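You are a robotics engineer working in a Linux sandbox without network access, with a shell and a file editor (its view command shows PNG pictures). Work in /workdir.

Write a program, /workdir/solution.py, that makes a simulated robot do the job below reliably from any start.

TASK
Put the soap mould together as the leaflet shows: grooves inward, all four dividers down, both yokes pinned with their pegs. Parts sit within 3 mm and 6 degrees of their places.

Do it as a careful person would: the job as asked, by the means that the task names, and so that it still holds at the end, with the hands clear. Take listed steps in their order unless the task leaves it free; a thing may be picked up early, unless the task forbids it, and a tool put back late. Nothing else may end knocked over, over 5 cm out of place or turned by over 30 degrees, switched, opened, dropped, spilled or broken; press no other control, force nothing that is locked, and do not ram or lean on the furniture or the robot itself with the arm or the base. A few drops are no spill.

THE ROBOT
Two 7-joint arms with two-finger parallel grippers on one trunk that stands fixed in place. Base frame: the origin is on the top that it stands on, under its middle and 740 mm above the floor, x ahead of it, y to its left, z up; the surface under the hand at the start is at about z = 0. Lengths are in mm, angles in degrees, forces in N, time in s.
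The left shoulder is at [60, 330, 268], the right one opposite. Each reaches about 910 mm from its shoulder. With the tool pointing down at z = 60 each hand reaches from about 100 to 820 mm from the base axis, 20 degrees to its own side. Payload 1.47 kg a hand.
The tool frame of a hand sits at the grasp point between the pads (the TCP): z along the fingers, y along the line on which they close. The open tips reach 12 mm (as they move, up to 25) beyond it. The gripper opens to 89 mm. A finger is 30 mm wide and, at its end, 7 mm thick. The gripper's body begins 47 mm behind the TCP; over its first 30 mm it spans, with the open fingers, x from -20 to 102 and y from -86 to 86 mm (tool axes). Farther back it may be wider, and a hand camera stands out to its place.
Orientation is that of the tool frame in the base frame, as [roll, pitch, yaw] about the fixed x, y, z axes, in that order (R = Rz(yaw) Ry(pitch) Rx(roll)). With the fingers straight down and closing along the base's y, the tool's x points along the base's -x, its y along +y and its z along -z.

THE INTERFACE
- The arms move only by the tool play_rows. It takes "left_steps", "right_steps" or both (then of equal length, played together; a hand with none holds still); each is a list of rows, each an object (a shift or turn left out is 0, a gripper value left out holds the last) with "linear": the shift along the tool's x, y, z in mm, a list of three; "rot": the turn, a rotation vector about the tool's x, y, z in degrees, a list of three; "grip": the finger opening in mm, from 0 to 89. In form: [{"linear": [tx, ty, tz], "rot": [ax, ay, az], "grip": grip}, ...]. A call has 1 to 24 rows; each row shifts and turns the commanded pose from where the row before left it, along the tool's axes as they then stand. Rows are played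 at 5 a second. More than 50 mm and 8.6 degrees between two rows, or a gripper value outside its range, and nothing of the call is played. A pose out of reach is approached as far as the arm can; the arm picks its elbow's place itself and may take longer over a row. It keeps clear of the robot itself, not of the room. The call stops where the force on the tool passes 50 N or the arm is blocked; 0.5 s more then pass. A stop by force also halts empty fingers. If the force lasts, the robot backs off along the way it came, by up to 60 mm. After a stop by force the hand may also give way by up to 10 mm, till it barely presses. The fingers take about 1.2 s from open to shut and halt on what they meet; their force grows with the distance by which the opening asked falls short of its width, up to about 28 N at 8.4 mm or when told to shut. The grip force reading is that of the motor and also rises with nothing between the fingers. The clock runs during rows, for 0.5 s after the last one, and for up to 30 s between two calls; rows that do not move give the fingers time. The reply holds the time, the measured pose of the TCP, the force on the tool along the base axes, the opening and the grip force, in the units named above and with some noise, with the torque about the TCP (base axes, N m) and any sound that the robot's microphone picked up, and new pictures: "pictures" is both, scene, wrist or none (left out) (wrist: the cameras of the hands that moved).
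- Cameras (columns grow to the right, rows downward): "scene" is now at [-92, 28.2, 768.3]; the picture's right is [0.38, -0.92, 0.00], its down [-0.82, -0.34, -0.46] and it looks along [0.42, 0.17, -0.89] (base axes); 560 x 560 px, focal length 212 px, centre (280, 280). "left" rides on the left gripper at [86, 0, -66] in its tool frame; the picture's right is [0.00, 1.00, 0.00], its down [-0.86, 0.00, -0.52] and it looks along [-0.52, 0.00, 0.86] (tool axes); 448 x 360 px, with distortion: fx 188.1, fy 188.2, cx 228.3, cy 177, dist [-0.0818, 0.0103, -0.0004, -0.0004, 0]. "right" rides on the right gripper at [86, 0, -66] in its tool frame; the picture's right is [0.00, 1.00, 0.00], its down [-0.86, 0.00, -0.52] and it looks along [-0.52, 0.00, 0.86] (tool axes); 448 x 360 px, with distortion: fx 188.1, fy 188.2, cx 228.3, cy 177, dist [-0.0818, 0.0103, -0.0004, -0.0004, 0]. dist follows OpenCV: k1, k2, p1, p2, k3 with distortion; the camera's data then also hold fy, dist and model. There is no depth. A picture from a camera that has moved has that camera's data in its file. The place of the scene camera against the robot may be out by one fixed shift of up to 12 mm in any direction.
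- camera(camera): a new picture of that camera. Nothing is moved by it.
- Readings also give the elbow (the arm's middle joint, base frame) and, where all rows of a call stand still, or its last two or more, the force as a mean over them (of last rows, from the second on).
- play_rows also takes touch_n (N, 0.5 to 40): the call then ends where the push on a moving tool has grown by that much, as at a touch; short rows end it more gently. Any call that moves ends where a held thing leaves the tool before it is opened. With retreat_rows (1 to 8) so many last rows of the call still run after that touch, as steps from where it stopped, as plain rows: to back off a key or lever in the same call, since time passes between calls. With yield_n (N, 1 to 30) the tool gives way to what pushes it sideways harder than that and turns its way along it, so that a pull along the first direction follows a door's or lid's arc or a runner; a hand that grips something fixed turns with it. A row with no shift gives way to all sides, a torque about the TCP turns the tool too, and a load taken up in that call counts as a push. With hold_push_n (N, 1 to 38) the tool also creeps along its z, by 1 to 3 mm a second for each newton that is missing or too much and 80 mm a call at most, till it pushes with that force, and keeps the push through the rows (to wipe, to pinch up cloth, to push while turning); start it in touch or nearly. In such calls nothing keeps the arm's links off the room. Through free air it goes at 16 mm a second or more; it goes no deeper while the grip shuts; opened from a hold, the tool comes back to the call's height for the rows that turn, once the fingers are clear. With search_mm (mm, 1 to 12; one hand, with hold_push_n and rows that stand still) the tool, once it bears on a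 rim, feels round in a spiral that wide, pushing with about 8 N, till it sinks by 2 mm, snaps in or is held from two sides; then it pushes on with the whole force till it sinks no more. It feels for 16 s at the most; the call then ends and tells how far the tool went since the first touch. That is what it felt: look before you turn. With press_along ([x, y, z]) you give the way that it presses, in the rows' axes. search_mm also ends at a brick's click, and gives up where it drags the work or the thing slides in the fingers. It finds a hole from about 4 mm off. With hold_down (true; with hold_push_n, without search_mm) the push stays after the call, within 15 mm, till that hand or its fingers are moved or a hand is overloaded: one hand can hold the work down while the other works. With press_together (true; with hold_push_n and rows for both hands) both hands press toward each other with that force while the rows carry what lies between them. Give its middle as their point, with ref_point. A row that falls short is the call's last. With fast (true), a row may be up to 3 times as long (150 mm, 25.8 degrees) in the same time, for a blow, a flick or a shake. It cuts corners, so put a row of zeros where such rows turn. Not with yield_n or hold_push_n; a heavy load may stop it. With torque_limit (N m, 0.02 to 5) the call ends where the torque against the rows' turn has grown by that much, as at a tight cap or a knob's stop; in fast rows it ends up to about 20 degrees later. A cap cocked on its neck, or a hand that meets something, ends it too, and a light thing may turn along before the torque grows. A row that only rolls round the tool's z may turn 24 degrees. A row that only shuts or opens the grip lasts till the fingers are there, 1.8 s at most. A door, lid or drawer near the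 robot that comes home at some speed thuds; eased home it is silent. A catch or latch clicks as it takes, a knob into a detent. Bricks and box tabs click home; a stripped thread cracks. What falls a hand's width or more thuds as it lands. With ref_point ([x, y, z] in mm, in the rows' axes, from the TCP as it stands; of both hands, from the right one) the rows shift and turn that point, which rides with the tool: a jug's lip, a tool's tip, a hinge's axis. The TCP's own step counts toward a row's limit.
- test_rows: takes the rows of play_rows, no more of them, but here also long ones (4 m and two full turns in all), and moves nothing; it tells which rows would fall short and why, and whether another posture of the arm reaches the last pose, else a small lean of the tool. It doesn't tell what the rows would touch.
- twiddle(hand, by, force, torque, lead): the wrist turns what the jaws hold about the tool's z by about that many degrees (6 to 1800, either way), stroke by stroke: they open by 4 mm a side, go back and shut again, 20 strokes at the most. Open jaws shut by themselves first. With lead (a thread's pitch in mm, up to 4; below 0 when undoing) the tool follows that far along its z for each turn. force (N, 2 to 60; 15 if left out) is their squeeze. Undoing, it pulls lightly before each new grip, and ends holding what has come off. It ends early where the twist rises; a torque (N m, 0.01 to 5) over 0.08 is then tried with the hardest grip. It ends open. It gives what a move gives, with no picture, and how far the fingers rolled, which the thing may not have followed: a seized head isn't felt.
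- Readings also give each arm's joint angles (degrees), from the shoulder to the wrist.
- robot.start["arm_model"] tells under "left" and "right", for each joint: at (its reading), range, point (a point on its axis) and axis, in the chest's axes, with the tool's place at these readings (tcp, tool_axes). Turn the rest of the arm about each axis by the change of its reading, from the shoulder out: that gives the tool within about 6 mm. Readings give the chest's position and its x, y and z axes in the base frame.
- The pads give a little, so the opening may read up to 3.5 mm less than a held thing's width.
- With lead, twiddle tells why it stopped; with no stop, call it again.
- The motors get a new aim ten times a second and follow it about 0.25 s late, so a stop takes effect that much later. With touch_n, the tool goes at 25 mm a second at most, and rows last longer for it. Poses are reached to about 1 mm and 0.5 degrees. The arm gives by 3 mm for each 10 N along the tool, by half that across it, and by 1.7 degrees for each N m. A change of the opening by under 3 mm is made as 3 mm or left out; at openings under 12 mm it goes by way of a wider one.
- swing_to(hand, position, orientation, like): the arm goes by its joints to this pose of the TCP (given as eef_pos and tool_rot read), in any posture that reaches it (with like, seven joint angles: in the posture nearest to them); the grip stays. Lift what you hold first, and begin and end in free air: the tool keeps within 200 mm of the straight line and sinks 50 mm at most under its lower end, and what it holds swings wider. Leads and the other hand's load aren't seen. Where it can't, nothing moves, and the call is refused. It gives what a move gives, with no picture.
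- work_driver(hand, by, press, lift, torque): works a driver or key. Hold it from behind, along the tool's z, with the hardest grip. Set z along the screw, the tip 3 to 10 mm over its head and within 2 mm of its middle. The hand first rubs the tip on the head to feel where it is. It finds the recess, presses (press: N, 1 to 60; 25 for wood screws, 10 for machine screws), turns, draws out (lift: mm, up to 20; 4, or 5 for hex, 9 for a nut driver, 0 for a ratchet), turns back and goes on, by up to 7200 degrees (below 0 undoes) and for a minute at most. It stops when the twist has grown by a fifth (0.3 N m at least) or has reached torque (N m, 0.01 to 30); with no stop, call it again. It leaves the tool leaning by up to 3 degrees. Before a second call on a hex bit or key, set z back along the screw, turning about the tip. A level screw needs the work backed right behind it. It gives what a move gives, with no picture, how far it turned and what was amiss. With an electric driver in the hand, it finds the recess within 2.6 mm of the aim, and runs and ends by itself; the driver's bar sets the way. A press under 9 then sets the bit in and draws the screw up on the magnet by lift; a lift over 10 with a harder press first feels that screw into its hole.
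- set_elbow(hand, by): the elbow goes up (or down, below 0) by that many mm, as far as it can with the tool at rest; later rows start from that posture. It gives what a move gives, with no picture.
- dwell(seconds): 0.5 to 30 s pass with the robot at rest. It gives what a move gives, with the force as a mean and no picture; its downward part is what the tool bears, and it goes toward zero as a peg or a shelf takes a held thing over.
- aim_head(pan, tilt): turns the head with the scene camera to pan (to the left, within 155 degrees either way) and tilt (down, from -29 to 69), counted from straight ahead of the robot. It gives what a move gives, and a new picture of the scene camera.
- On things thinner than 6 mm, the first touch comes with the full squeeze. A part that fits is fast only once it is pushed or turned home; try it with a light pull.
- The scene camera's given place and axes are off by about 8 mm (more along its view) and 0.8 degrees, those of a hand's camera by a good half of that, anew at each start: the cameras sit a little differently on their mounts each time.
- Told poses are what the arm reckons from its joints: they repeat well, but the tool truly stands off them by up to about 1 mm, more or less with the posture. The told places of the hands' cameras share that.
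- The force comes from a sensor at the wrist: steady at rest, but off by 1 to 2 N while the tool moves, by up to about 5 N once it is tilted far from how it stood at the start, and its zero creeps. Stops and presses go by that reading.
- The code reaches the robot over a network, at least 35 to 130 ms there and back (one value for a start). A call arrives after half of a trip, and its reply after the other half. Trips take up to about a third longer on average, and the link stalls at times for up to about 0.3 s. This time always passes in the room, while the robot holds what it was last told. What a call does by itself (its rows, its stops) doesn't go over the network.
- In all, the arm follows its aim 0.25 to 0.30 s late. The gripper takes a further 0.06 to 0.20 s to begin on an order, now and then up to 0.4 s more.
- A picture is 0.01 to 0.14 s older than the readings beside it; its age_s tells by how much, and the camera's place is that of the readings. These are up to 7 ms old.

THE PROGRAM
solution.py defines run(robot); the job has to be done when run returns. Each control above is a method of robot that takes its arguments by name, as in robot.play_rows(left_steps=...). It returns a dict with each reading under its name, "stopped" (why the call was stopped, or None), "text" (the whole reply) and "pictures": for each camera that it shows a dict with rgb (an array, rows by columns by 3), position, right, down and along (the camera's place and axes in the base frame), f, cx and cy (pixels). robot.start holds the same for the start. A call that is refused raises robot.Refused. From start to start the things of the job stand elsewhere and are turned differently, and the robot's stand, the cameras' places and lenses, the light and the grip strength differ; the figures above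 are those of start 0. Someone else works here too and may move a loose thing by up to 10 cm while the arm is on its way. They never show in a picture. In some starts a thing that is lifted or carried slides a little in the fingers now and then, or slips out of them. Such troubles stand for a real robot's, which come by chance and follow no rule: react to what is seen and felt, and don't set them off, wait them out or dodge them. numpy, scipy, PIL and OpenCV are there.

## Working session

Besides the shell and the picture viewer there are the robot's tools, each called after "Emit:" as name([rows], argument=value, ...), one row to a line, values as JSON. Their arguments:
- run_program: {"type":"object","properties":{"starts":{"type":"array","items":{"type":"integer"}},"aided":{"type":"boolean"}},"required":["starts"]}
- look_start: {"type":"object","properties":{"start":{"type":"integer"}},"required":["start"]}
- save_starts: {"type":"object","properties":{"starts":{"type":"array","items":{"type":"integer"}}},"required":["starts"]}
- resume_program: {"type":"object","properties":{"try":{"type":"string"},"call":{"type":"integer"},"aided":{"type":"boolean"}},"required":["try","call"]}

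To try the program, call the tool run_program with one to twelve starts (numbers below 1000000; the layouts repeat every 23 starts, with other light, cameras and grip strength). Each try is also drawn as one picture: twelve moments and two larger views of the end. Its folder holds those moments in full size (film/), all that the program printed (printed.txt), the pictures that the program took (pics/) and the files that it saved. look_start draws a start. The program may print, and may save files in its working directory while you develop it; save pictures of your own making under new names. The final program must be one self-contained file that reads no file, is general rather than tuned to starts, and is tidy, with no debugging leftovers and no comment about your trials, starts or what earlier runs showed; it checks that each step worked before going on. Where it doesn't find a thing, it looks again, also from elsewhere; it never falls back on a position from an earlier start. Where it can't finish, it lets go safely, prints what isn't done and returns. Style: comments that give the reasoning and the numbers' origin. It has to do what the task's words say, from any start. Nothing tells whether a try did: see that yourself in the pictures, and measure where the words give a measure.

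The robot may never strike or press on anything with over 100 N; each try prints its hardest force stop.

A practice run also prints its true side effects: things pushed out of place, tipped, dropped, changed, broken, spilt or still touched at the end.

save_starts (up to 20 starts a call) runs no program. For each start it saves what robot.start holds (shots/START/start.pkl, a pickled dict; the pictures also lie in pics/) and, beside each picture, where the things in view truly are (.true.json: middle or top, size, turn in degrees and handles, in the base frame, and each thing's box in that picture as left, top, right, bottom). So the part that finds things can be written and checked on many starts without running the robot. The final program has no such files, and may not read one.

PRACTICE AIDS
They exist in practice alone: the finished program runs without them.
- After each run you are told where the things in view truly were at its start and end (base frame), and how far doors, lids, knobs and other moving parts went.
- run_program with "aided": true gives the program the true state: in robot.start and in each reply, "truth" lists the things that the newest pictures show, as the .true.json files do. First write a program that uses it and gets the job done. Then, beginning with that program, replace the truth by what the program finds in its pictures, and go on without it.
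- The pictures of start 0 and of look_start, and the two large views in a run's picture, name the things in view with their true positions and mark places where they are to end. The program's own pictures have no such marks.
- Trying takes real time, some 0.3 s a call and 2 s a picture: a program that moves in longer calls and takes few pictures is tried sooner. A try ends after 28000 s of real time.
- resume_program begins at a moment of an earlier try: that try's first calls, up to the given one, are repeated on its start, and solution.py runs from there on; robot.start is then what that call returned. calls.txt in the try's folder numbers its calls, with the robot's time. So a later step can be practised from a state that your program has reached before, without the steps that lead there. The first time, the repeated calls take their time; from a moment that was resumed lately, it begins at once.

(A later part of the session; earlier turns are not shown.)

```bash
cd /workdir; cat src/10_geometry* src/15_consts* src/20_shapes*
```

```text
"""Put the soap mould together: two sides, two end blocks, four dividers, two yokes, two pegs.

The hand cameras survey the table, and models of the parts are fitted to the pictures' edges. Then
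one deed after another is planned from how things stand: take a part, put it in, or, where that
can't be done directly, set it down or pass it to the other hand first. Each deed checks its outcome
by sight and touch. What has slipped, fallen or been moved is looked for again from several sides.
"""
import collections
import contextlib
import functools
import itertools

import cv2
import numpy as np
from scipy import ndimage
from scipy.spatial.distance import cdist
from scipy.spatial.transform import Rotation

# ---------------------------------------------------------------- poses
# A pose is a 4 x 4 matrix. Lengths are in mm, angles in degrees, forces in N.


def pose(at=(0, 0, 0), turn=(0, 0, 0)):
    """The pose at a point, turned by a rotation vector."""
    T = np.eye(4)
    T[:3, :3] = cv2.Rodrigues(np.radians(turn))[0]
    T[:3, 3] = at
    return T


def shift(x=0.0, y=0.0, z=0.0):
    return pose((x, y, z))


def spin(x=0.0, y=0.0, z=0.0):
    return pose(turn=(x, y, z))


def frame(at, y, up):
    """The pose at a point with this y axis, and its z axis as near to `up` as can be."""
    x = np.cross(y, up)
    T = pose(at)
    T[:3, :3] = np.transpose([v / norm(v) for v in (x, y, np.cross(x, y))])
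    return T


def inv(T):
    out = np.eye(4)
    out[:3, :3] = T[:3, :3].T
    out[:3, 3] = -T[:3, :3].T @ T[:3, 3]
    return out


def apply(T, points):
    return np.asarray(points, float) @ T[:3, :3].T + T[:3, 3]


def turn_of(R):
    return np.degrees(Rotation.from_matrix(R[:3, :3]).as_rotvec())


def offset(T, T0):
    """Shift and turn that lead from T0 to T, in the axes that both are given in."""
    return np.r_[T[:3, 3] - T0[:3, 3], turn_of(T[:3, :3] @ T0[:3, :3].T)]


def moved(T, step):
    """T shifted and turned about its own origin: the reverse of offset."""
    out = pose(T[:3, 3] + step[:3], step[3:])
    out[:3, :3] = out[:3, :3] @ T[:3, :3]
    return out


def yaw_of(T):
    return np.degrees(np.arctan2(T[1, 0], T[0, 0]))


def wrap(angle, period=360.0):
    return (angle + period / 2) % period - period / 2


def norm(v):
    return np.linalg.norm(v, axis=-1)


def box(x, y, z):
    """An upright box as its two corners; a single number stands for -it to +it."""
    return np.array([(-r, r) if np.isscalar(r) else sorted(r) for r in (x, y, z)], float).T


def corners(b):
    return np.array(list(itertools.product(*b.T)))


def skin(b, step=15.0):
    """Points spread over a box's faces."""
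    grid = np.array(list(itertools.product(
        *(np.linspace(low, high, int(np.ceil((high - low) / step)) + 1) for low, high in b.T))))
    return grid[((grid == b[0]) | (grid == b[1])).any(1)]


def box_distance(points, boxes):
    """From points to the nearest of some boxes; below zero inside one."""
    beyond = np.maximum(boxes[:, 0] - points[:, None], points[:, None] - boxes[:, 1])
    return (norm(np.maximum(beyond, 0)) + np.minimum(beyond.max(-1), 0)).min(1)


# ---------------------------------------------------------------- the robot
# Links in the arm's plane as (out, up) at zero angles, from robot.start['arm_model'].
UPPER_ARM, FOREARM, WRIST = np.array([52.5, 293.0]), np.array([-77.5, 342.5]), np.array([76.0, 247.0])
POSTS = np.array([(0, 0), (60, 330), (60, -330)])    # where the mast and the arms stand on the table
# The hand camera in the tool frame, as told: it leans 31 degrees toward the fingers.
HAND_CAMERA = shift(86.5, 0, -66.5) @ spin(y=-31.14) @ spin(z=90)
# Likely errors, as three shifts and three turns: a camera on its mount, an arm at its told pose.
CAMERA_MOUNT = np.array([4, 4, 8, 0.35, 0.35, 0.35])
ARM_SLACK = np.array([0.35, 0.35, 0.35, 0.04, 0.04, 0.04])
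EDGE_NOISE = 0.4                # pixels, on a clear edge


def tip_reach(opening):
    """How far the finger tips stand beyond the TCP: they come forward on an arc as they shut."""
    return np.interp(opening, (0, 20, 40, 60, 75, 89), (25, 24.8, 23.3, 20, 16.5, 12))


def gripper_boxes(opening):
    """The hand in the tool frame, as its camera shows it: tips, fingers, links, body."""
    tip, half = tip_reach(opening), opening / 2
    pieces = [(15, half, half + 7, tip - 17, tip), (15, half, half + 12, tip - 37, tip - 15),
              (18, half + 2, half + 22, tip - 50, tip - 35), (18, half + 2, half + 42, -50, tip - 45)]
    return np.array([box(x, (s * y0, s * y1), (z0, z1)) for x, y0, y1, z0, z1 in pieces for s in (1, -1)]
                    + [box((-20, 45), 86, (-120, -47))])


def hand_boxes(opening):
    """The fingers, the knuckles, the body and the camera, in the tool frame."""
    rest = [box((-22, 45), min(86, opening / 2 + 48), (-80, -47)), box(40, 52, (-170, -80)),
            box((45, 104), 25, (-105, -47))]
    return np.array([*gripper_boxes(opening)[:-1], *rest])


@functools.cache
def hand_skin(opening):
    return np.concatenate([skin(b) for b in hand_boxes(opening)])


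class Shape:
    """A part as boxes less cut-outs, with the edges that a camera can see on it.

    Its origin is the middle of its underside, x runs along it and y through its thickness.
    `falls` are the turns that bring it onto the other faces on which it can come to rest.
    """

    def __init__(self, name, colour, solids, cuts=(), rings=(), rods=(), falls=()):
        self.name, self.colour, self.rods = name, colour, rods
        self.bounds = np.array([np.min(solids, (0, 1)), np.max(solids, (0, 1))])
        self.size = self.bounds[1] - self.bounds[0]
        grid = [np.unique(np.array([*solids, *cuts])[:, :, k]) for k in range(3)]
        mids = np.stack(np.meshgrid(*[(g[1:] + g[:-1]) / 2 for g in grid], indexing='ij'), -1)
        full = np.zeros(mids.shape[:3], bool)
        for blocks, value in ((solids, True), (cuts, False)):
            for b in blocks:
                full[((mids > b[0]) & (mids < b[1])).all(-1)] = value
        self.boxes = self._merge_cells(grid, full)
        self.hull = np.array(solids)
        outer = corners(self.bounds) * (np.sqrt(2), np.sqrt(2), 1) if rods else corners(self.bounds)
        self.rests = [shift(z=-apply(T, outer)[:, 2].min()) @ T for T in (np.eye(4), *falls)]
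        edges = [] if rods else self._find_edges(grid, full)
        for x, y, z, radius in rings:
            a = np.linspace(0, 2 * np.pi, 13)
            # The chords' middles, where they are sampled, lie on the circle.
            r = radius / np.cos(a[1] / 2)
            rim = np.c_[x + r * np.cos(a), y + r * np.sin(a), np.full(len(a), z)]
            edges += list(zip(rim[:-1], rim[1:]))
        self.edges = np.array(edges)

    @staticmethod
    def _merge_cells(grid, full):
        left, boxes = full.copy(), []
        while left.any():
            lo = np.argwhere(left)[0]
            hi = lo + 1
            for k in (2, 1, 0):
                while hi[k] < full.shape[k]:
                    hi[k] += 1
                    if not full[tuple(map(slice, lo, hi))].all():
                        hi[k] -= 1
                        break
            left[tuple(map(slice, lo, hi))] = False
            boxes.append([[g[i] for g, i in zip(grid, end)] for end in (lo, hi)])
        return np.array(boxes)

    @staticmethod
    def _find_edges(grid, full):
        """A grid line is an edge where one or three of the four cells round it are filled."""
        edges = []
        for k in range(3):
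            a, b = (k + 1) % 3, (k + 2) % 3
            f = np.pad(full.transpose(k, a, b), 1).astype(int)
            odd = (f[:, 1:, 1:] + f[:, :-1, 1:] + f[:, 1:, :-1] + f[:, :-1, :-1]) % 2
            for i, j in np.argwhere(odd.any(0)):
                for run in np.flatnonzero(np.diff(odd[:, i, j])).reshape(-1, 2):
                    ends = np.zeros((2, 3))
                    ends[:, k], ends[:, a], ends[:, b] = grid[k][run], grid[a][i], grid[b][j]
                    edges.append(ends)
        return edges

    def edges_from(self, eye):
        """The edges, with the outlines of the round pieces as they show from a point."""
        edges = list(self.edges)
        for radius, z0, z1 in self.rods:
            a = np.arctan2(eye[1], eye[0])
            half = np.arccos(radius / max(norm(eye[:2]), radius))
            for b in (a - half, a + half):
                edges.append([[radius * np.cos(b), radius * np.sin(b), z] for z in (z0, z1)])
        return np.array(edges)

    def distance(self, points):
        return box_distance(points, self.hull)


class Leaflet(Shape):
    """A wedge whose face leans back by 28 degrees. Steps inside it stand for what it hides."""
    yaws = range(-30, 31)                       # it faces the robot

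    def __init__(self):
        steps = [box((0.53 * z - 96, 96 - 0.2 * z), 210, (0, z)) for z in range(1, 266, 33)]
        super().__init__('leaflet', 'other', steps)

    def distance(self, points):
        face = (0.53 * points[:, 2] - points[:, 0] - 96.5) / np.hypot(1, 0.53)
        return np.maximum(face, box_distance(points, self.bounds[None])) - FURNITURE_MARGIN


class Pot(Shape):
    """A round pot with two wire handles that stand out along the table."""
    yaws = (0,)

    def __init__(self):
        super().__init__('pot', 'other', [box(x, y, (0, 130)) for x, y in ((87, 37), (67, 67), (37, 87))])

    def distance(self, points):
        handles = box_distance(points, box(55, 141, (85, 125))[None])
        return np.minimum(handles, np.maximum(norm(points[:, :2]) - 95, points[:, 2] - 130)) - FURNITURE_MARGIN


FURNITURE = Leaflet(), Pot()
FURNITURE_MARGIN = 4.0                          # these two are placed less finely than the parts

# ---------------------------------------------------------------- the kit
# Sizes come from fitting these shapes to close-up pictures; the play is 0.5 to 1 mm a side.
POCKET_Y, POCKET_FLOOR, BASE_TOP, RIM = 45.5, 11.0, 20.0, 77.0
END_X, DIVIDER_X = (-104.2, 104.2), (-58.5, -19.5, 19.5, 58.5)
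HOLDER_X, HOLDER_FLOOR = (-105, -55, -5, 45), 4.0
YOKE_LEGS, PEG_SHANK = 16.0, 30.0

BASE = Shape('mould base', 'red', [box(150, 72, (0, BASE_TOP))],
             [box(130.5, (y - 8.5, y + 8.5), (POCKET_FLOOR, BASE_TOP)) for y in (-POCKET_Y, POCKET_Y)])
# The grooves face -y, and end where the side goes into its pocket.
SIDE = Shape('grooved side', 'ochre', [box(130, 8, (0, 66))],
             [box((x - half, x + half), (-8, -2.9), (BASE_TOP - POCKET_FLOOR, 66))
              for places, half in ((END_X, 9.75), (DIVIDER_X, 3.25)) for x in places],
             falls=[spin(x=90), spin(x=-90), spin(x=180)])
END = Shape('end block', 'red', [box(41.5, 9, (0, 56.5))], rings=[(0, 0, 56.5, 4.4)],
            falls=[spin(x=90), spin(y=90), spin(x=180)])
DIVIDER = Shape('divider', 'steel', [box(41.6, 2.5, (0, 56)), box(15.7, 2.5, (56, 76))], falls=[spin(x=90)])
YOKE = Shape('yoke', 'blue', [box(68, 10, (0, 30))], [box(54, 10, (0, YOKE_LEGS))], rings=[(0, 0, 30, 4.4)],
             falls=[spin(x=90), spin(x=180)])
# A round piece hides at least as much as the square box that fits inside it.
PEG = Shape('peg', 'red', [box(2.3, 2.3, (0, PEG_SHANK)), box(6.3, 6.3, (PEG_SHANK, 49))],
            rings=[(0, 0, PEG_SHANK, 9), (0, 0, 45.7, 9)], rods=[(3.3, 2, PEG_SHANK), (9, PEG_SHANK, 45.7)],
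            falls=[spin(x=90), spin(x=180)])
HOLDER = Shape('divider holder', 'green', [box(130, 50, (0, 18))],
               [box((x - 3.25, x + 3.25), 42.5, (HOLDER_FLOOR, 18)) for x in HOLDER_X],
               rings=[(105, y, 18, 4.6) for y in (-25, 25)])
```

```bash
cd /workdir; cat src/30_fit*
```

```text
# ---------------------------------------------------------------- pictures
class Camera:
    """What has been learnt about how a camera truly sits on its mount."""

    def __init__(self):
        self.error = np.zeros(6)                # shift and turn, in the camera's own axes
        self.table_hue = np.zeros(2)


class View:
    """A picture, the pose it was taken from, and the hand in it."""

    def __init__(self, picture, camera, tool, opening):
        self.camera, self.tool, self.opening = camera, tool, opening
        self.rgb = picture['rgb'].astype(np.float32)
        self.focal = np.array([picture['f'], picture['fy']])
        self.centre = np.array([picture['cx'], picture['cy']]) - 0.5   # told from the pixels' corner
        self.dist = picture['dist']
        self.slack = np.zeros(6)                # how far the arm stood off its told pose

    @property
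    def eye(self):
        error = self.camera.error + self.slack
        return self.tool @ HAND_CAMERA @ pose(error[:3], error[3:])

    @property
    def true_tool(self):
        return self.eye @ inv(HAND_CAMERA @ pose(self.camera.error[:3], self.camera.error[3:]))

    def as_told(self, T):
        """What the arm's readings would be with the tool truly at a pose near this one."""
        return self.tool @ inv(self.true_tool) @ T

    def pixels(self, q):
        """Where points, given in the camera's axes, show in the picture."""
        k1, k2, p1, p2 = self.dist[:4]
        depth = np.maximum(q[..., 2], 1e-3)
        x, y = np.clip(q[..., 0] / depth, -4, 4), np.clip(q[..., 1] / depth, -4, 4)
        r2 = x * x + y * y
        d = 1 + k1 * r2 + k2 * r2 * r2
        u = x * d + 2 * p1 * x * y + p2 * (r2 + 2 * x * x)
        v = y * d + 2 * p2 * x * y + p1 * (r2 + 2 * y * y)
        return np.stack([u, v], -1) * self.focal + self.centre

    def inside(self, uv, margin=3):
        h, w = self.rgb.shape[:2]
        return ((uv > margin) & (uv < (w - 1 - margin, h - 1 - margin))).all(-1)

    def shows(self, points):
        """The points' pixels, and which of them are in the picture and not behind the hand."""
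        q = apply(inv(self.eye), points)
        uv = self.pixels(q)
        ok = self.inside(uv) & (q[..., 2] > 15)
        return uv, ok & (sample(self.hand_mask, uv) == 0)

    def outline(self, T, boxes, grow):
        """The pixels that the boxes cover."""
        mask = np.zeros(self.rgb.shape[:2], np.uint8)
        blend = np.linspace(0, 1, 7)[:, None, None, None]
        for b in boxes:
            q = apply(inv(self.eye) @ T, corners(b))
            q = (q[:, None] * blend + q * (1 - blend)).reshape(-1, 3)
            q = q[q[:, 2] > 0.4 * norm(q[:, :2])]
            if len(q) > 2:
                cv2.fillConvexPoly(mask, cv2.convexHull(np.rint(self.pixels(q)).astype(np.int32)), 255)
        return cv2.dilate(mask, np.ones((2 * grow + 1, 2 * grow + 1), np.uint8))

    def hand_mask(self):
        return self.outline(self.tool, gripper_boxes(self.opening), 4)

    def hue(self):
        """Red against green and green against blue, which shade leaves much the same."""
        log = np.log(cv2.GaussianBlur(self.rgb, (0, 0), 1.0) + 3)
        return log[..., :2] - log[..., 1:]

    def colours(self):
        """How much each pixel looks like each material, judged against the table's hue."""
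        a, b = np.moveaxis(self.hue - self.camera.table_hue, -1, 0).astype(np.float32)
        # Shade and gloss draw each wood out into a slanting band of hues; the limits run between the bands.
        red = ramp(a - 0.42 * b, 0.05, 0.10)
        table = ramp(np.abs(a - 0.3 * b), 0.06, 0.03) * ramp(np.abs(b - 0.05), 0.2, 0.13)
        return {'red': red,
                'ochre': ramp(a - 0.27 * b, 0.025, 0.055) * ramp(b, 0.0, 0.07) * (1 - red),
                'green': ramp(-a, 0.10, 0.18) * ramp(b - a, 0.0, 0.08),
                'steel': 0.4 + 0.6 * ramp(-a, 0.03, 0.08),   # grey, or whatever it mirrors
                'blue': ramp(-b, 0.36, 0.48),
                'table': table, 'other': 1 - table}

    def blockers(self):
        fat = gripper_boxes(self.opening) + np.array([[-1.2], [1.2]])
        return [(self.tool, fat)]


def ramp(value, zero, one):
    return np.clip((value - zero) / (one - zero), 0, 1)


def sample(image, uv):
    flat = uv.reshape(-1, 2).astype(np.float32)
    count = len(flat)
    flat = np.pad(flat, ((0, 1024 - count % 1024), (0, 0))).reshape(-1, 1024, 2)
    out = cv2.remap(image, flat, None, cv2.INTER_LINEAR, borderMode=cv2.BORDER_REPLICATE)
    return out.reshape(-1, *image.shape[2:])[:count].reshape(*uv.shape[:-1], *image.shape[2:])


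def hidden(eye, points, blockers):
    """Which points lie behind one of the boxes, as seen from the eye."""
    out = np.zeros(len(points), bool)
    for T, boxes in blockers:
        back = inv(T)
        start = apply(back, eye)
        ray = (apply(back, points) - start)[:, None] + 1e-9
        # The boxes are shrunk a little so that they do not hide their own edges.
        t0, t1 = (boxes[:, 0] + 0.05 - start) / ray, (boxes[:, 1] - 0.05 - start) / ray
        enter, leave = np.minimum(t0, t1).max(-1), np.maximum(t0, t1).min(-1)
        out |= ((enter < leave) & (enter < 1) & (enter > 0)).any(-1)
    return out


# ---------------------------------------------------------------- fitting shapes to pictures
class Body:
    """A thing with a pose: on the table (no parent), on another body, or in a hand.

    In a hand, its parent is its pose in the tool frame when the fingers shut.
    """

    def __init__(self, shape, T, sigma, parent=None):
        self.shape = shape
        self.lost = False                       # whether it has to be looked for anew
        self.put(T, sigma, parent)

    def put(self, T, sigma, parent=None):
        """Expect it at T, to within sigma (three shifts, three turns), in its parent's axes."""
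        self.T, self.expected, self.sigma, self.parent = T, T, np.array(sigma, float), parent

    def frame(self, view=None):
        if self.parent is None:
            return np.eye(4)
        return view.true_tool @ self.parent if self.held else self.parent.world(view)

    def world(self, view=None):
        return self.frame(view) @ self.T

    def distance(self, points):
        return self.shape.distance(apply(inv(self.world()), points))

    @property
    def middle(self):
        return apply(self.world(), self.shape.bounds.mean(0))

    @property
    def held(self):
        return isinstance(self.parent, np.ndarray)

    @property
    def in_hand(self):
        return self.parent @ self.T

    @property
    def root(self):
        return self.parent.root if isinstance(self.parent, Body) else self


class Edges:
    """Points on a body's edges that a view shows, and where the picture has those edges."""

    def __init__(self, view, body, blockers, step=7.0):
        self.view, self.body = view, body
        T = body.world(view)
        to_camera = inv(view.eye) @ T
        ends = body.shape.edges_from(inv(to_camera)[:3, 3])
        lengths = norm(ends[:, 1] - ends[:, 0])
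        # Cut the edges into pieces of about `step` pixels at their nearest.
        nearest = np.maximum(norm(apply(to_camera, ends.mean(1))) - lengths / 4, 50)
        counts = np.ceil(lengths * view.focal[0] / nearest / step).astype(int)
        edge = np.repeat(np.arange(len(ends)), counts)
        along = np.concatenate([(np.arange(n) + 0.5) / n for n in counts])
        run = (ends[:, 1] - ends[:, 0])[edge]
        points = ends[edge, 0] + run * along[:, None]
        piece = run / counts[edge, None]
        uv = view.pixels(apply(to_camera, points))
        span = (view.pixels(apply(to_camera, points + piece / 2)) - uv) * 2
        keep = view.inside(uv) & (apply(to_camera, points)[:, 2] > 15) & (norm(span) > 0.8)
        keep[keep] = ~hidden(view.eye[:3, 3], apply(T, points[keep]), blockers)
        self.points, self.uv, self.span, self.edge = points[keep], uv[keep], span[keep], edge[keep]
        self.along = along[keep]
        self.length = norm(self.span)
        self.normal = self.span[:, ::-1] * (1, -1) / self.length[:, None]

    def gaps(self, others):
        """Pixels from each point to the next edge beside it."""
        uv, normal, length = (np.concatenate([getattr(e, k) for e in others])
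                              for k in ('uv', 'normal', 'length'))
        own = np.concatenate([e.edge if e is self else -np.ones(len(e.edge)) for e in others])
        tangent = self.span / self.length[:, None]
        across = np.abs(self.normal @ uv.T - (self.normal * self.uv).sum(1)[:, None])
        along = np.abs(tangent @ uv.T - (tangent * self.uv).sum(1)[:, None])
        beside = ((along < length / 2 + 0.2) & (np.abs(self.normal @ normal.T) > 0.8)
                  & (self.edge[:, None] != own))
        return np.where(beside, across, 99).min(1, initial=99)

    def measure(self, reach, others):
        """Look up to `reach` pixels to both sides for the clearest change of colour."""
        steps = np.arange(-2 * reach - 3, 2 * reach + 3.5) / 2
        uv = (self.uv[:, None, None] + self.normal[:, None, None] * steps[:, None, None]
              + self.span[:, None, None] * np.linspace(-0.35, 0.35, 5)[:, None])
        profile = sample(self.view.rgb, uv).mean(2)
        level = profile.mean((1, 2))[:, None] + 25
        change = profile[:, 3:] + profile[:, 2:-1] - profile[:, 1:-2] - profile[:, :-3]
        steps = steps[:-3] + 0.75
        # Shadows change the brightness only, so a change of hue counts for more.
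        hue = profile.mean(1, keepdims=True) + 1
        hue /= norm(hue)[..., None]
        bright = (change * hue).sum(-1)
        strength = np.sqrt(bright ** 2 + 4 * norm(change - bright[..., None] * hue) ** 2) / level
        mid = strength[:, 1:-1]
        peaks = np.where((mid >= strength[:, :-2]) & (mid >= strength[:, 2:]), mid, 0)
        rank = np.minimum(peaks, 0.4 + peaks / 10) * np.exp(-(steps[1:-1] / reach) ** 2)
        rows, best = np.arange(len(rank)), rank.argmax(1)
        a, b, c = (strength[rows, best + k] for k in range(3))
        self.found = steps[best + 1] + np.clip((a - c) / (a - 2 * b + c - 1e-9), -1, 1) / 4
        self.peaks, self.strength = peaks, peaks[rows, best]
        # Edges under 3 pixels apart blur into each other; faint ones drown in the grain.
        self.apart = np.clip((self.gaps(others) - 1.5) / 2, 0.03, 1)
        self.weight = (self.apart * np.clip(self.length / 6, 0, 1)
                       * np.clip((self.strength - 0.08) / 0.3, 0, 1))

    def residual(self):
        q = apply(inv(self.view.eye) @ self.body.world(self.view), self.points)
        return ((self.view.pixels(q) - self.uv) * self.normal).sum(1) - self.found, q


def trace(view, bodies, scenery, reach):
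    blockers = view.blockers() + [(b.world(view), b.shape.boxes) for b in {*bodies, *scenery}]
    traces = [e for e in (Edges(view, b, blockers) for b in bodies) if len(e.uv)]
    for e in traces:
        e.measure(reach, traces)
    return traces


def fit(views, shown, scenery=(), reaches=(4, 3, 2, 2), calibrate=False, only=None):
    """Move the bodies till their edges lie on the pictures' edges (robust Gauss-Newton).

    With `calibrate` the cameras' mounts are fitted too; with `only`, nothing moves but that body
    and what it carries. Returns the edges as last measured.
    """
    bodies = [only] if only else shown
    cameras = list({v.camera: 0 for v in views}) if calibrate else []
    loose = [] if only else views
    sigma = np.concatenate([b.sigma for b in bodies] + [CAMERA_MOUNT for _ in cameras]
                           + [ARM_SLACK for _ in loose])
    slots = {key: 6 * k + np.arange(6) for k, key in enumerate([*bodies, *cameras, *loose])}
    traces = []
    for reach in reaches:
        traces = [e for view in views for e in trace(view, shown, scenery, reach)]
        for cut in (1.5 * reach, reach, 0.6 * reach):
            state = np.concatenate([offset(b.T, b.expected) for b in bodies]
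                                   + [c.error for c in cameras] + [v.slack for v in loose])
            H, g = np.diag(sigma ** -2.0), state / sigma ** 2
            for e in traces:
                r, q = e.residual()
                columns, J = jacobian(e, q, slots)
                w = e.weight * np.clip(1 - (r / cut) ** 2, 0, 1) ** 2 / EDGE_NOISE ** 2
                H[np.ix_(columns, columns)] += J.T @ (J * w[:, None])
                g[columns] += J.T @ (r * w)
            step = -np.linalg.solve(H, g)
            for b in bodies:
                b.T = moved(b.T, step[slots[b]])
            for c in cameras:
                c.error = c.error + step[slots[c]]
            for v in loose:
                v.slack = v.slack + step[slots[v]]
    spread = np.sqrt(np.diag(np.linalg.inv(H)))
    for key in [*bodies, *cameras]:
        key.spread = spread[slots[key]]
    return traces


def jacobian(e, q, slots):
    """How the edge points' residuals change with the unknowns that they depend on."""
    view = e.view
    here = view.pixels(q)
    slope = np.stack([((view.pixels(q + d) - here) * e.normal).sum(1) / 0.01
                      for d in np.eye(3) * 0.01], 1)
    blocks, body, eye = {}, e.body, inv(view.eye)
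    while isinstance(body, Body):
        frame = eye @ body.frame(view)
        arm = q - apply(frame, body.T[:3, 3])
        blocks[body] = np.c_[slope @ frame[:3, :3], np.radians(np.cross(arm, slope)) @ frame[:3, :3]]
        body = body.parent
    blocks[view.camera] = -np.c_[slope, np.radians(np.cross(q, slope))]
    if body is None:
        blocks[view] = blocks[view.camera]
    keys = [k for k in blocks if k in slots]
    return np.concatenate([slots[k] for k in keys]), np.hstack([blocks[k] for k in keys])


def leverage(traces, body):
    """The body's three loosest ways, how they move each edge point, and the say that each point has.

    Long edges tell nothing of how far along them a thing lies, so the few short ones count for more.
    """
    ways = np.argsort(body.sigma)[3:]
    J = np.concatenate([jacobian(e, e.residual()[1], {body: np.arange(6)})[1][:, ways] for e in traces])
    weight = np.concatenate([e.apart * np.minimum(e.length, 6) for e in traces])
    # A way that moves less than some 30 pixels of edge by 3 pixels is left to the expectation.
    known = J.T @ (J * weight[:, None]) + np.diag(270 / body.sigma[ways] ** 2)
    return ways, J, weight * (J @ np.linalg.inv(known) * J).sum(1) / 6 + weight / (2 * weight.sum() + 20)


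def sweep(views, body, shown, scenery, reach=14):
    """Try a grid of poses in the body's three loosest ways; returns the one at which most edges match.

    The fine fit only finds the nearest edge, which may be the wrong one of several side by side.
    """
    traces = [e for view in views for e in trace(view, shown, scenery, reach)]
    if not traces:
        return body.T
    ways, J, say = leverage(traces, body)
    peaks = np.concatenate([ramp(e.peaks, 0.08, 0.4) for e in traces])
    peaks = np.pad(cv2.dilate(peaks, np.ones((1, 3), np.uint8)), ((0, 0), (1, 1)))
    peaks = cv2.GaussianBlur(peaks, (5, 1), 0.8)
    rows = np.searchsorted(np.cumsum(say), (np.arange(400) + 0.5) / 400 * say.sum())
    # About one pixel from step to step, out to one and a half sigma.
    spans = 1.5 * body.sigma[ways]
    counts = np.clip(spans * np.percentile(np.abs(J[rows]), 90, axis=0), 1, 12).astype(int)
    steps = np.array(list(itertools.product(*(np.linspace(-s, s, 2 * n + 1) for s, n in zip(spans, counts)))))
    columns = np.clip(np.rint(2 * steps @ J[rows].T + (peaks.shape[1] - 1) / 2), 0, peaks.shape[1] - 1)
    score = peaks[rows, columns.astype(int)].mean(1)
    step = np.zeros(6)
    step[ways] = steps[np.argmax(score - 0.03 * norm(steps / spans))]
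    return moved(body.T, step)


def hits(e):
    """From 0 to 1 for each point: whether the picture has an edge right there."""
    return ramp(e.strength, 0.08, 0.25) * ramp(np.abs(e.residual()[0]), 1.0, 0.5)


def agreement(traces, unseen=0.0):
    """The share of the edges' length along which the pictures do have an edge; `unseen` if none shows."""
    weights = [e.apart * np.minimum(e.length, 6) for e in traces]
    return (sum(w @ hits(e) for w, e in zip(weights, traces)) + 10 * unseen) / (sum(w.sum() for w in weights) + 10)


def track(views, body, shown, scenery, starts, allowed=lambda T: True):
    """Fit a body from several starts; a later one has to match clearly better than an earlier one.

    Returns how well the edges that place the body match, from 0 to 1.
    """
    best = -1.0, body.T
    for body.T in starts:
        traces = fit(views, shown, scenery, (3, 2), only=body)
        match = leverage(traces, body)[2] @ np.concatenate([hits(e) for e in traces]) if traces else 0.0
        if match > best[0] + 0.04 and allowed(body.T):
            best = match, body.T
    match, body.T = best
    return match
```

```bash
cd /workdir; cat src/35_find*
```

```text
# ---------------------------------------------------------------- finding things
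# A match is the share of a thing's edges that the pictures bear out. Wood grain and shadows can
# supply a third of them by chance, while shade and gloss can wipe out up to half of the true ones.
MATCH, SURE = 0.42, 0.62
CHANCE = np.random.default_rng(0)
ON_TABLE = (8, 8, 0.1, 0.03, 0.03, 8)           # a thing that rests there can only slide and turn
FALLEN = (3, 3, 2.5, 2.5, 2.5, 3)               # one that leans on something is free in all ways
IN_HOLDER = (0.5, 0.5, 0.1, 0.7, 0.1, 0.5)
# Only these tell which way round a side or an end block is: spots, each with the way that it faces.
MARKS = {SIDE: [((x, -5.5, 66), (0, 0, 1)) for x in DIVIDER_X]
         + [((x, -8, z), (0, -1, 0)) for x in DIVIDER_X for z in (33, 62)],
         END: [((0, 0, 56.5), (0, 0, 1))]}
CELL = 3.0                                      # mm; a little more than a survey picture's pixel


def first_calibration(views):
    """Place a camera roughly by its own open fingers, and learn the table's hue in it."""
    camera = views[0].camera
    grey = cv2.GaussianBlur(np.mean([v.rgb for v in views], (0, 3)), (0, 0), 1.0)
    half, tip, t = views[0].opening / 2, tip_reach(views[0].opening), np.linspace(0.15, 0.85, 6)[:, None]
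    # The finger's edges that stand against the background, each with the way into the finger.
    rims = [((15, half + 1, tip), (15, half + 7, tip), (-1, 0, -1)),
            ((15, half, tip), (-15, half, tip), (0, 1, -1)),
            ((-15, half, tip), (-15, half, tip - 30), (1, 1, 0)),
            ((15, half + 7, tip), (15, half + 7, tip - 15), (-1, -1, 0))]
    pairs = np.array([[(a + t * np.subtract(b, a) + k * np.array(inward)) * (1, s, 1)
                       for a, b, inward in rims for s in (1, -1)] for k in (0.8, -0.8)])
    q = apply(inv(HAND_CAMERA), pairs.reshape(2, -1, 3))
    across = np.arange(-14, 14.1)
    shifts = np.array(list(itertools.product(across, across, 2 * across)))
    inner, outer = (sample(np.log(grey + 5), views[0].pixels(side - shifts[:, None])) for side in q)
    # The true fingers are a little rounder than these rims, which the constant makes up for.
    camera.error[:3] = shifts[np.minimum(outer - inner, 0.6).mean(1).argmax()] + (0.3, 0.8, -2.8)
    # Between the arms and before the leaflet, most of what shows is bare table.
    spots = np.array(list(itertools.product(range(130, 480, 10), range(-370, 500, 10), [0])))
    camera.table_hue = np.median(np.concatenate(
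        [sample(v.hue, uv[ok]) for v in views for uv, ok in [v.shows(spots)]]), 0)


def lattice(low, high, cell):
    return np.stack(np.meshgrid(*(np.arange(a, b, cell) for a, b in zip(low, high)), indexing='ij'), -1)


def at_height(xy, height):
    return np.concatenate([xy, np.full_like(xy[..., :1], height)], -1)


class Room:
    """The table's extent, and the walls beside it."""

    def __init__(self, views):
        xy = lattice((-200, -1200), (1000, 1400), 6.0)
        points = at_height(xy, 0)
        bare = np.zeros(xy.shape[:2], bool)
        for view in views:
            uv, ok = view.shows(points)
            wood = cv2.erode(cv2.medianBlur(view.colours['table'], 5), np.ones((3, 3), np.uint8))
            bare |= ok & (sample(wood, uv) > 0.5) & (norm(points - view.eye[:3, 3]) < 800)
        # Specks of the table's colour turn up elsewhere too; the table is the one wide patch.
        wide = ndimage.binary_opening(bare, iterations=5)
        patches = ndimage.label(ndimage.binary_dilation(wide, iterations=7))[0] * wide
        table = patches == np.bincount(patches[wide]).argmax()
        self.low, self.high = xy[table].min(0), xy[table].max(0)
        # Walls run 25 mm beyond the far and left edges, of which 20 are kept as a margin.
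        # The far one can pass for table, which is 840 deep.
        self.high[0] = min(self.high[0], self.low[0] + 840)
        self.walls = self.high + 5


class Chart:
    """The table, or a square of it, on which the pictures are laid over one another."""

    def __init__(self, views, room, middle=(0, 0), half=np.inf):
        self.views, self.room, self.half = views, room, half
        self.xy = lattice(np.maximum(room.low, np.subtract(middle, half)),
                          np.minimum(room.high, np.add(middle, half)), CELL)

    def share(self, colour, heights, known):
        """How much each cell has that colour at all these heights, leaving out what known things cover."""
        points = np.array([at_height(self.xy, h) for h in heights])
        total, weight = np.zeros((2, *points.shape[:3]), np.float32)
        for view in self.views:
            uv, ok = view.shows(points)
            covered = np.zeros(view.rgb.shape[:2], np.uint8)
            for body in known:
                covered |= view.outline(body.world(view), body.shape.boxes, 2)
            # The floor is red too, so rays that pass the table's edge tell nothing.
            eye = view.eye[:3, 3]
            ends = (eye + (points - eye) * eye[2] / (eye[2] - points[..., 2:]))[..., :2]
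            ok &= ((ends > self.room.low + 12) & (ends < self.room.high - 12)).all(-1)
            w = (ok & (sample(covered, uv) == 0)) * (400 / norm(points - eye)) ** 2
            total += w * sample(view.colours[colour], uv)
            weight += w
        return (total / (weight + 0.05)).min(0)

    def footing(self, shape, known):
        """Where the leaflet or the pot stands at the back of the table. Only the front half of its foot shows."""
        share, best = self.share(shape.colour, [3], known), (-np.inf, None)
        grid = at_height(lattice((-270, -270), (271, 271), CELL), 3)
        for yaw in shape.yaws:
            beyond = shape.distance(apply(spin(z=-yaw), grid).reshape(-1, 3)).reshape(grid.shape[:2])
            front = grid[..., 0] < -20
            inside, around = front * ramp(beyond, 1.5, -1.5), front * ramp(np.abs(beyond - 9), 9, 6)
            kernel = (inside / inside.sum() - around / around.sum()).astype(np.float32)
            score = cv2.filter2D(share, -1, kernel, borderType=cv2.BORDER_CONSTANT) * (self.xy[..., 0] > 520)
            cell = np.unravel_index(score.argmax(), score.shape)
            best = max(best, (score[cell], pose((*self.xy[cell], 0), (0, 0, yaw))), key=lambda b: b[0])
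        log('footing', shape.name, float(best[0]), best[1][:2, 3], yaw_of(best[1]))  #DBG
        return best[1]

    def candidates(self, shape, rest, known, count):
        """The likeliest poses for a shape lying as in `rest`: its colour inside, another around."""
        extent = apply(rest, corners(shape.bounds))
        half, middle = np.ptp(extent, axis=0)[:2] / 2, extent.mean(0)
        # Only a cell right under the thing has its colour at both the foot and the top of its bulk.
        bulk = apply(rest, max(shape.boxes, key=lambda b: np.prod(b[1] - b[0])))[:, 2]
        share = self.share(shape.colour, np.interp((0.15, 0.85), (0, 1), bulk), known)
        span = CELL * int((norm(half) + 30) / CELL)
        grid = lattice((-span, -span), (span + 1, span + 1), CELL)
        yaws = np.arange(0, 180, np.clip(300 / half.max(), 2, 30))
        scores = []
        for yaw in yaws:
            beyond = (np.abs(grid @ spin(z=yaw)[:2, :2]) - half).max(-1)
            inside, around = ramp(beyond, 1, -2), ramp(np.abs(beyond - 9), 9, 6)
            kernel = inside / inside.sum() - around / around.sum()
            scores.append(cv2.filter2D(share, -1, kernel.astype(np.float32), borderType=cv2.BORDER_CONSTANT))
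        best, turn = np.max(scores, 0), np.argmax(scores, 0)
        for _ in range(count):
            if best.max() < 0.1:
                return
            cell = np.unravel_index(best.argmax(), best.shape)
            for half_turn in (0, 180):
                yield pose((*self.xy[cell], 0), (0, 0, yaws[turn[cell]] + half_turn)) @ shift(*-middle[:2]) @ rest
            best[norm(self.xy - self.xy[cell]) < max(20, half.max() / 2)] = 0


def likeness(views, body, scenery):
    """How much the pictures have the body's colour where they should show it."""
    grid = np.array(list(itertools.product((0.15, 0.5, 0.85), repeat=3)))
    boxes = body.shape.boxes
    points = (boxes[:, :1] + grid * (boxes[:, 1:] - boxes[:, :1])).reshape(-1, 3)
    volume = np.repeat(np.prod(boxes[:, 1] - boxes[:, 0], 1), len(grid))
    hit = total = 0.0
    for view in views:
        world = apply(body.world(view), points)
        uv, ok = view.shows(world)
        ok &= ~hidden(view.eye[:3, 3], world, [(b.world(view), b.shape.boxes) for b in scenery if b is not body])
        weight = ok * volume / volume.sum() * (400 / norm(world - view.eye[:3, 3])) ** 2
        hit += (weight * sample(view.colours[body.shape.colour], uv)).sum()
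        total += weight.sum()
    return hit / (total + 0.02)


def family(body, bodies):
    """A body and all that rests on it."""
    return [body] + [b for b in bodies if b.root is body and b is not body]


def settle(views, body, bodies):
    """Fit one body with what it carries, and say from 0 to 1 how well the pictures match it."""
    body.T = sweep(views, body, family(body, bodies), bodies)
    traces = fit(views, family(body, bodies), bodies, (3, 2), only=body)
    return agreement(traces) * np.sqrt(likeness(views, body, bodies))


def track_along(views, body, bodies):
    """Track a long thing from starts all along its length.

    Its long edges match wherever it is tried, and so do most of its grooves at one pitch (39 mm) further on.
    """
    shown, starts = family(body, bodies), [body.T]
    for body.T in [body.T @ shift(19.5 * k) for k in sorted(range(-5, 6), key=abs)]:
        starts.append(sweep(views, body, shown, bodies))
    return track(views, body, shown, bodies, starts)


class Clues:
    """What in a view may belong to a lost part: its colour, and the edges that no known thing accounts for."""
    WAYS = 8                                    # directions of edges

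    def __init__(self, view, colour, known, cloud):
        self.view, self.colour = view, view.colours[colour]
        uv, ok = view.shows(cloud)
        self.depth = np.full(np.add(view.rgb.shape[:2], 2) // 3, np.inf)
        np.minimum.at(self.depth, tuple(uv[ok].T[::-1].astype(int) // 3), norm(cloud[ok] - view.eye[:3, 3]))
        # The leaflet shows look-alikes of all the parts.
        furniture = [view.outline(b.T, b.shape.boxes, 3) for b in known if b.shape in FURNITURE]
        self.mask = np.max([view.hand_mask, *furniture], 0)
        taken = self.mask.copy()
        for e in trace(view, known, known, 1):
            lines = np.rint(np.stack([e.uv - e.span / 2, e.uv + e.span / 2], 1)).astype(np.int32)
            cv2.polylines(taken, list(lines), False, 255, 3)
        level = cv2.GaussianBlur(np.log(view.rgb + 25), (0, 0), 0.9)
        slopes = np.gradient(3 * level - 2 * level.mean(2, keepdims=True), axis=(1, 0))
        whole = norm(np.hypot(*slopes)) + 1e-6
        self.edges = []
        for angle in np.arange(self.WAYS) * np.pi / self.WAYS:
            across = norm(slopes[1] * np.cos(angle) - slopes[0] * np.sin(angle))
            self.edges.append((ramp(across, 0.03, 0.12) * (across / whole) ** 6 * (taken == 0)).astype(np.float32))

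    def blur(self, pixels):
        wide = np.ones((2 * pixels + 1, 2 * pixels + 1), np.uint8)
        self.near = np.array([cv2.GaussianBlur(cv2.dilate(e, wide), (0, 0), 0.7 + pixels / 2) for e in self.edges])

    def read(self, points, runs):
        """For points on edges that run this way: whether they show, and the edge and colour found there."""
        view, eye = self.view, inv(self.view.eye).astype(np.float32)
        q, way = points @ eye[:3, :3].T + eye[:3, 3], runs @ eye[:3, :3].T
        uv = view.pixels(q)
        u, v = np.moveaxis(np.clip(uv + 0.5, 0, np.subtract(view.rgb.shape[1::-1], 1)).astype(int), -1, 0)
        shows = view.inside(uv) & (self.mask[v, u] == 0) & (norm(q) < self.depth[v // 3, u // 3] + 9)
        across = way[..., :2] * q[..., 2:] - q[..., :2] * way[..., 2:]
        angle = np.rint(np.arctan2(across[..., 1], across[..., 0]) / np.pi * self.WAYS).astype(int) % self.WAYS
        return shows, self.near[angle, v, u], self.colour[v, u]


def tumbles(views, shape, known, was):
    """Likely poses of a thing that fell from the pose `was`, and may have come to rest on or against others.

    Random poses are let down onto what is known to be there, and the best are varied ever more finely.
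    """
    centre = shape.bounds.mean(0)
    middle = apply(was, centre)[:2]
    cloud = np.concatenate([apply(b.world(), skin(piece, 2.5))
                            for b in known if b.shape not in FURNITURE for piece in b.shape.boxes])
    clues = [Clues(view, shape.colour, known, cloud) for view in views]
    heights = np.zeros((400, 400), np.float32)
    cell = lambda p: tuple(np.clip((p[..., k] - middle[k]) / CELL + 200, 0, 399).astype(int) for k in (0, 1))
    np.maximum.at(heights, cell(cloud), cloud[:, 2])
    # Points spread evenly along the edges, and a few inside the thing. A side's grooves may well be hidden.
    edges = (Shape('', '', shape.hull) if shape is SIDE else shape).edges_from((0, 500, 0)) - centre
    runs = edges[:, 1] - edges[:, 0]
    shares = np.r_[0, np.cumsum(norm(runs))] / norm(runs).sum()
    steps = np.interp((np.arange(40) + 0.5) / 40, shares, range(len(shares)))
    rim, runs = edges[steps.astype(int), 0] + runs[steps.astype(int)] * (steps % 1)[:, None], runs[steps.astype(int)]
    bulk = max(shape.boxes, key=lambda b: np.prod(b[1] - b[0])) - centre
    inner = bulk[0] + (bulk[1] - bulk[0]) * np.array(list(itertools.product((0.15, 0.5, 0.85), (0.5,), (0.2, 0.8))))
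    points, runs = np.r_[rim, inner].astype(np.float32), np.r_[runs, inner].astype(np.float32)
    feet = (np.concatenate([skin(b, 14) for b in shape.hull]) - centre).astype(np.float32)

    def judge(places, turns):
        """A place is x, y and how far the thing has sunk into a slot too narrow for the map of heights."""
        R = turns.as_matrix().astype(np.float32).transpose(0, 2, 1)
        low = feet @ R + at_height(places[:, :2], 0)[:, None]
        z = np.maximum((heights[cell(low)] - low[..., 2]).max(1) - np.abs(places[:, 2]), -low[..., 2].min(1))
        at = np.c_[places[:, :2], z].astype(np.float32)
        shows, edge, colour = np.array([c.read(points @ R + at[:, None], runs @ R) for c in clues]).swapaxes(0, 1)
        mean = lambda value, part: ((shows * value)[..., part].sum((0, 2))
                                    / (shows[..., part].sum((0, 2)) + 0.2 * shows[:, 0, part].size))
        return at, mean(edge, slice(len(rim))) + 0.4 * mean(colour, slice(len(rim), None))

    # A third of them lie level and a third lean, mostly about their length.
    count = 30000
    turn = functools.partial(Rotation.from_rotvec, degrees=True)
    rests = Rotation.from_matrix(np.array(shape.rests)[CHANCE.integers(len(shape.rests), size=2 * count), :3, :3])
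    leans = turn(CHANCE.normal(0, (30, 10, 0), (2 * count, 3)) * (np.arange(2 * count) % 2)[:, None])
    fallen = turn(np.outer(CHANCE.uniform(0, 360, 2 * count), (0, 0, 1))) * leans * rests
    # The rest are caught right under where they fell, turned in their own plane.
    caught = (Rotation.from_matrix(was[:3, :3]) * turn(CHANCE.normal(0, (10, 0, 5), (count, 3)))
              * turn(np.outer(CHANCE.uniform(0, 360, count), (0, 1, 0))))
    under = np.c_[(CHANCE.normal(0, (25, 10, 0), (count, 3)) @ was[:3, :3].T)[:, :2], CHANCE.uniform(0, 15, count)]
    places = np.r_[CHANCE.normal(0, (60, 60, 0), (2 * count, 3)), under] + (*middle, 0)
    turns = Rotation.concatenate([fallen, caught])
    for pixels, keep in ((3, 600), (2, 200), (2, 80), (1, 30), (1, 12), (0, 6)):
        for c in clues:
            c.blur(pixels)
        at, score = map(np.concatenate, zip(*(judge(places[k:k + 3000], turns[k:k + 3000])
                                              for k in range(0, len(places), 3000))))
        # Only the best of each cluster goes on, so that one good guess does not crowd out the others.
        ends = turns.apply(shape.size * (0.5, 0, 0)), turns.apply(shape.size * (0, 0, 0.5))
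        best = []
        for k in np.argsort(-score)[:6000]:
            if len(best) < keep and all(norm(at[best] - at[k]) + norm(ends[1][best] - ends[1][k])
                                        + np.minimum(*(norm(ends[0][best] - s * ends[0][k]) for s in (1, -1))) > 14):
                best.append(k)
        found = [pose(at[k], turns[k].as_rotvec(True)) @ shift(*-centre) for k in best]
        again = np.repeat(best, 12000 // keep if keep > 50 else 200)
        size = (0.7 + pixels) * CHANCE.uniform(0, 1.6, (len(again), 1))
        places = places[again] + size * CHANCE.normal(0, (1, 1, 0.4), (len(again), 3))
        turns = turns[again] * turn(size * CHANCE.normal(0, 90 / shape.size[[2, 0, 0]].clip(40), (len(again), 3)))
    return found + [T @ spin(z=180) for T in found if shape is SIDE]


def marks_seen(views, body, turn, scenery):
    """Above zero if the pictures have grooves or a hole where the turned body would, below if they have plain wood."""
    spots, normals = np.array(MARKS[body.shape], float).swapaxes(0, 1)
    rows = spots[:, None] + np.outer(np.arange(-14, 15), (1, 0, 0))
    total = 0.0
    for view in views:
        T, eye = body.world(view) @ turn, view.eye[:3, 3]
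        points, rays = apply(T, rows), apply(inv(T), eye) - spots
        uv, ok = view.shows(points)
        blockers = [(b.world(view), b.shape.boxes) for b in scenery if b is not body]
        ok = ok.all(1) & ~hidden(eye, points.reshape(-1, 3), blockers).reshape(ok.shape).any(1)
        # A mark differs from the wood 11 mm to either side of it, which a shadow's edge does not.
        profile = np.log(sample(cv2.GaussianBlur(view.rgb, (0, 0), 0.6), uv) + 10)
        middle = profile[:, 11:-11]
        contrast = np.minimum(norm(middle - profile[:, :-22]), norm(middle - profile[:, 22:])).max(1)
        weight = ok * ramp((rays * normals).sum(1) / norm(rays), 0.15, 0.6) * np.minimum(1, (250 / norm(rays)) ** 2)
        total += weight @ (2 * ramp(contrast, 0.05, 0.25) - 1)
    return total


def right_way(views, body, scenery, like):
    """The pose of a side or end block, with the half turn that puts its grooves or hole where they show.

    Where the pictures can't tell, it counts as having turned least from the pose `like`.
    """
    if body.shape not in MARKS:
        return body.T
    middle = shift(z=body.shape.size[2] / 2)
    turns = [middle @ pose(turn=turn) @ inv(middle) for turn in [(0, 0, 0), *180 * np.eye(3)]]
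    log('  marks', np.array([marks_seen(views, body, turn, scenery) for turn in turns]))  #DBG
    return body.T @ max(turns, key=lambda turn: marks_seen(views, body, turn, scenery)
                        - norm(turn_of(inv(like) @ body.T @ turn)) / 400)


def levelled(shape, T):
    """The pose on the bare table that is nearest to a slanting one."""
    rest = max(all_rests(shape), key=lambda rest: rest[2, :3] @ T[2, :3])
    R = T @ inv(rest)
    rest = spin(z=np.degrees(np.arctan2(R[1, 0] - R[0, 1], R[0, 0] + R[1, 1]))) @ rest
    centre = shape.bounds.mean(0)
    return shift(*(apply(T, centre) - apply(rest, centre))[:2]) @ rest


def search(chart, body, bodies, guesses, rests, slanting=False):
    """Try the body at the guesses and the likeliest places; leave it at the best, and return that match.

    Where it may be `slanting` and none of these is convincing, it is tried in all ways.
    """
    shape, others = body.shape, [b for b in bodies if b.root is not body]
    best = [-1.0, body.T]

    def attempt(poses, sigma, lead):
        bar = best[0] + lead
        for T in poses:
            body.put(T, sigma)
            # The robot's own feet have the grey and the straight edges of a divider.
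            match = settle(chart.views, body, bodies) * (norm(POSTS - body.middle[:2]).min() > 70)
            if match > bar:
                bar, best[:] = match, (match, body.T)

    attempt(guesses, ON_TABLE, 0)
    for rest in rests:
        attempt(chart.candidates(shape, rest, others, min(3, len(chart.views))), ON_TABLE, 0.04)
    if shape.size[0] > 100 and best[0] > MATCH / 3:
        body.put(best[1], ON_TABLE)
        track_along(chart.views, body, bodies)
        attempt([body.T], ON_TABLE, 0)
    if slanting and best[0] < SURE:
        at = apply(best[1], shape.bounds.mean(0))
        attempt([pose(at, (0, 0, yaw)) @ shift(*-at) @ best[1] for yaw in range(24, 360, 24)], ON_TABLE, 0)
    if slanting and best[0] < SURE:
        was = guesses[0] if chart.half < np.inf else best[1]
        middle = apply(was, shape.bounds.mean(0))[:2]
        # The nearest views do; with more freedom a wrong pose fits better too, so it has to lead clearly.
        near = sorted(chart.views, key=lambda v: norm(v.eye[:2, 3] - middle) - 500 * v.shows([(*middle, 0)])[1][0])
        attempt(tumbles(near[:5], shape, others, was), FALLEN, 0.05)
        # With nothing to lean on it lies level, even where a slight slant matches a little better.
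        outline = apply(best[1], skin(shape.bounds, 8))
        if all(b.distance(outline).min() > 4 for b in others):
            attempt([levelled(shape, best[1])], ON_TABLE, -0.1)
    body.put(best[1], ON_TABLE)
    return best[0]
```

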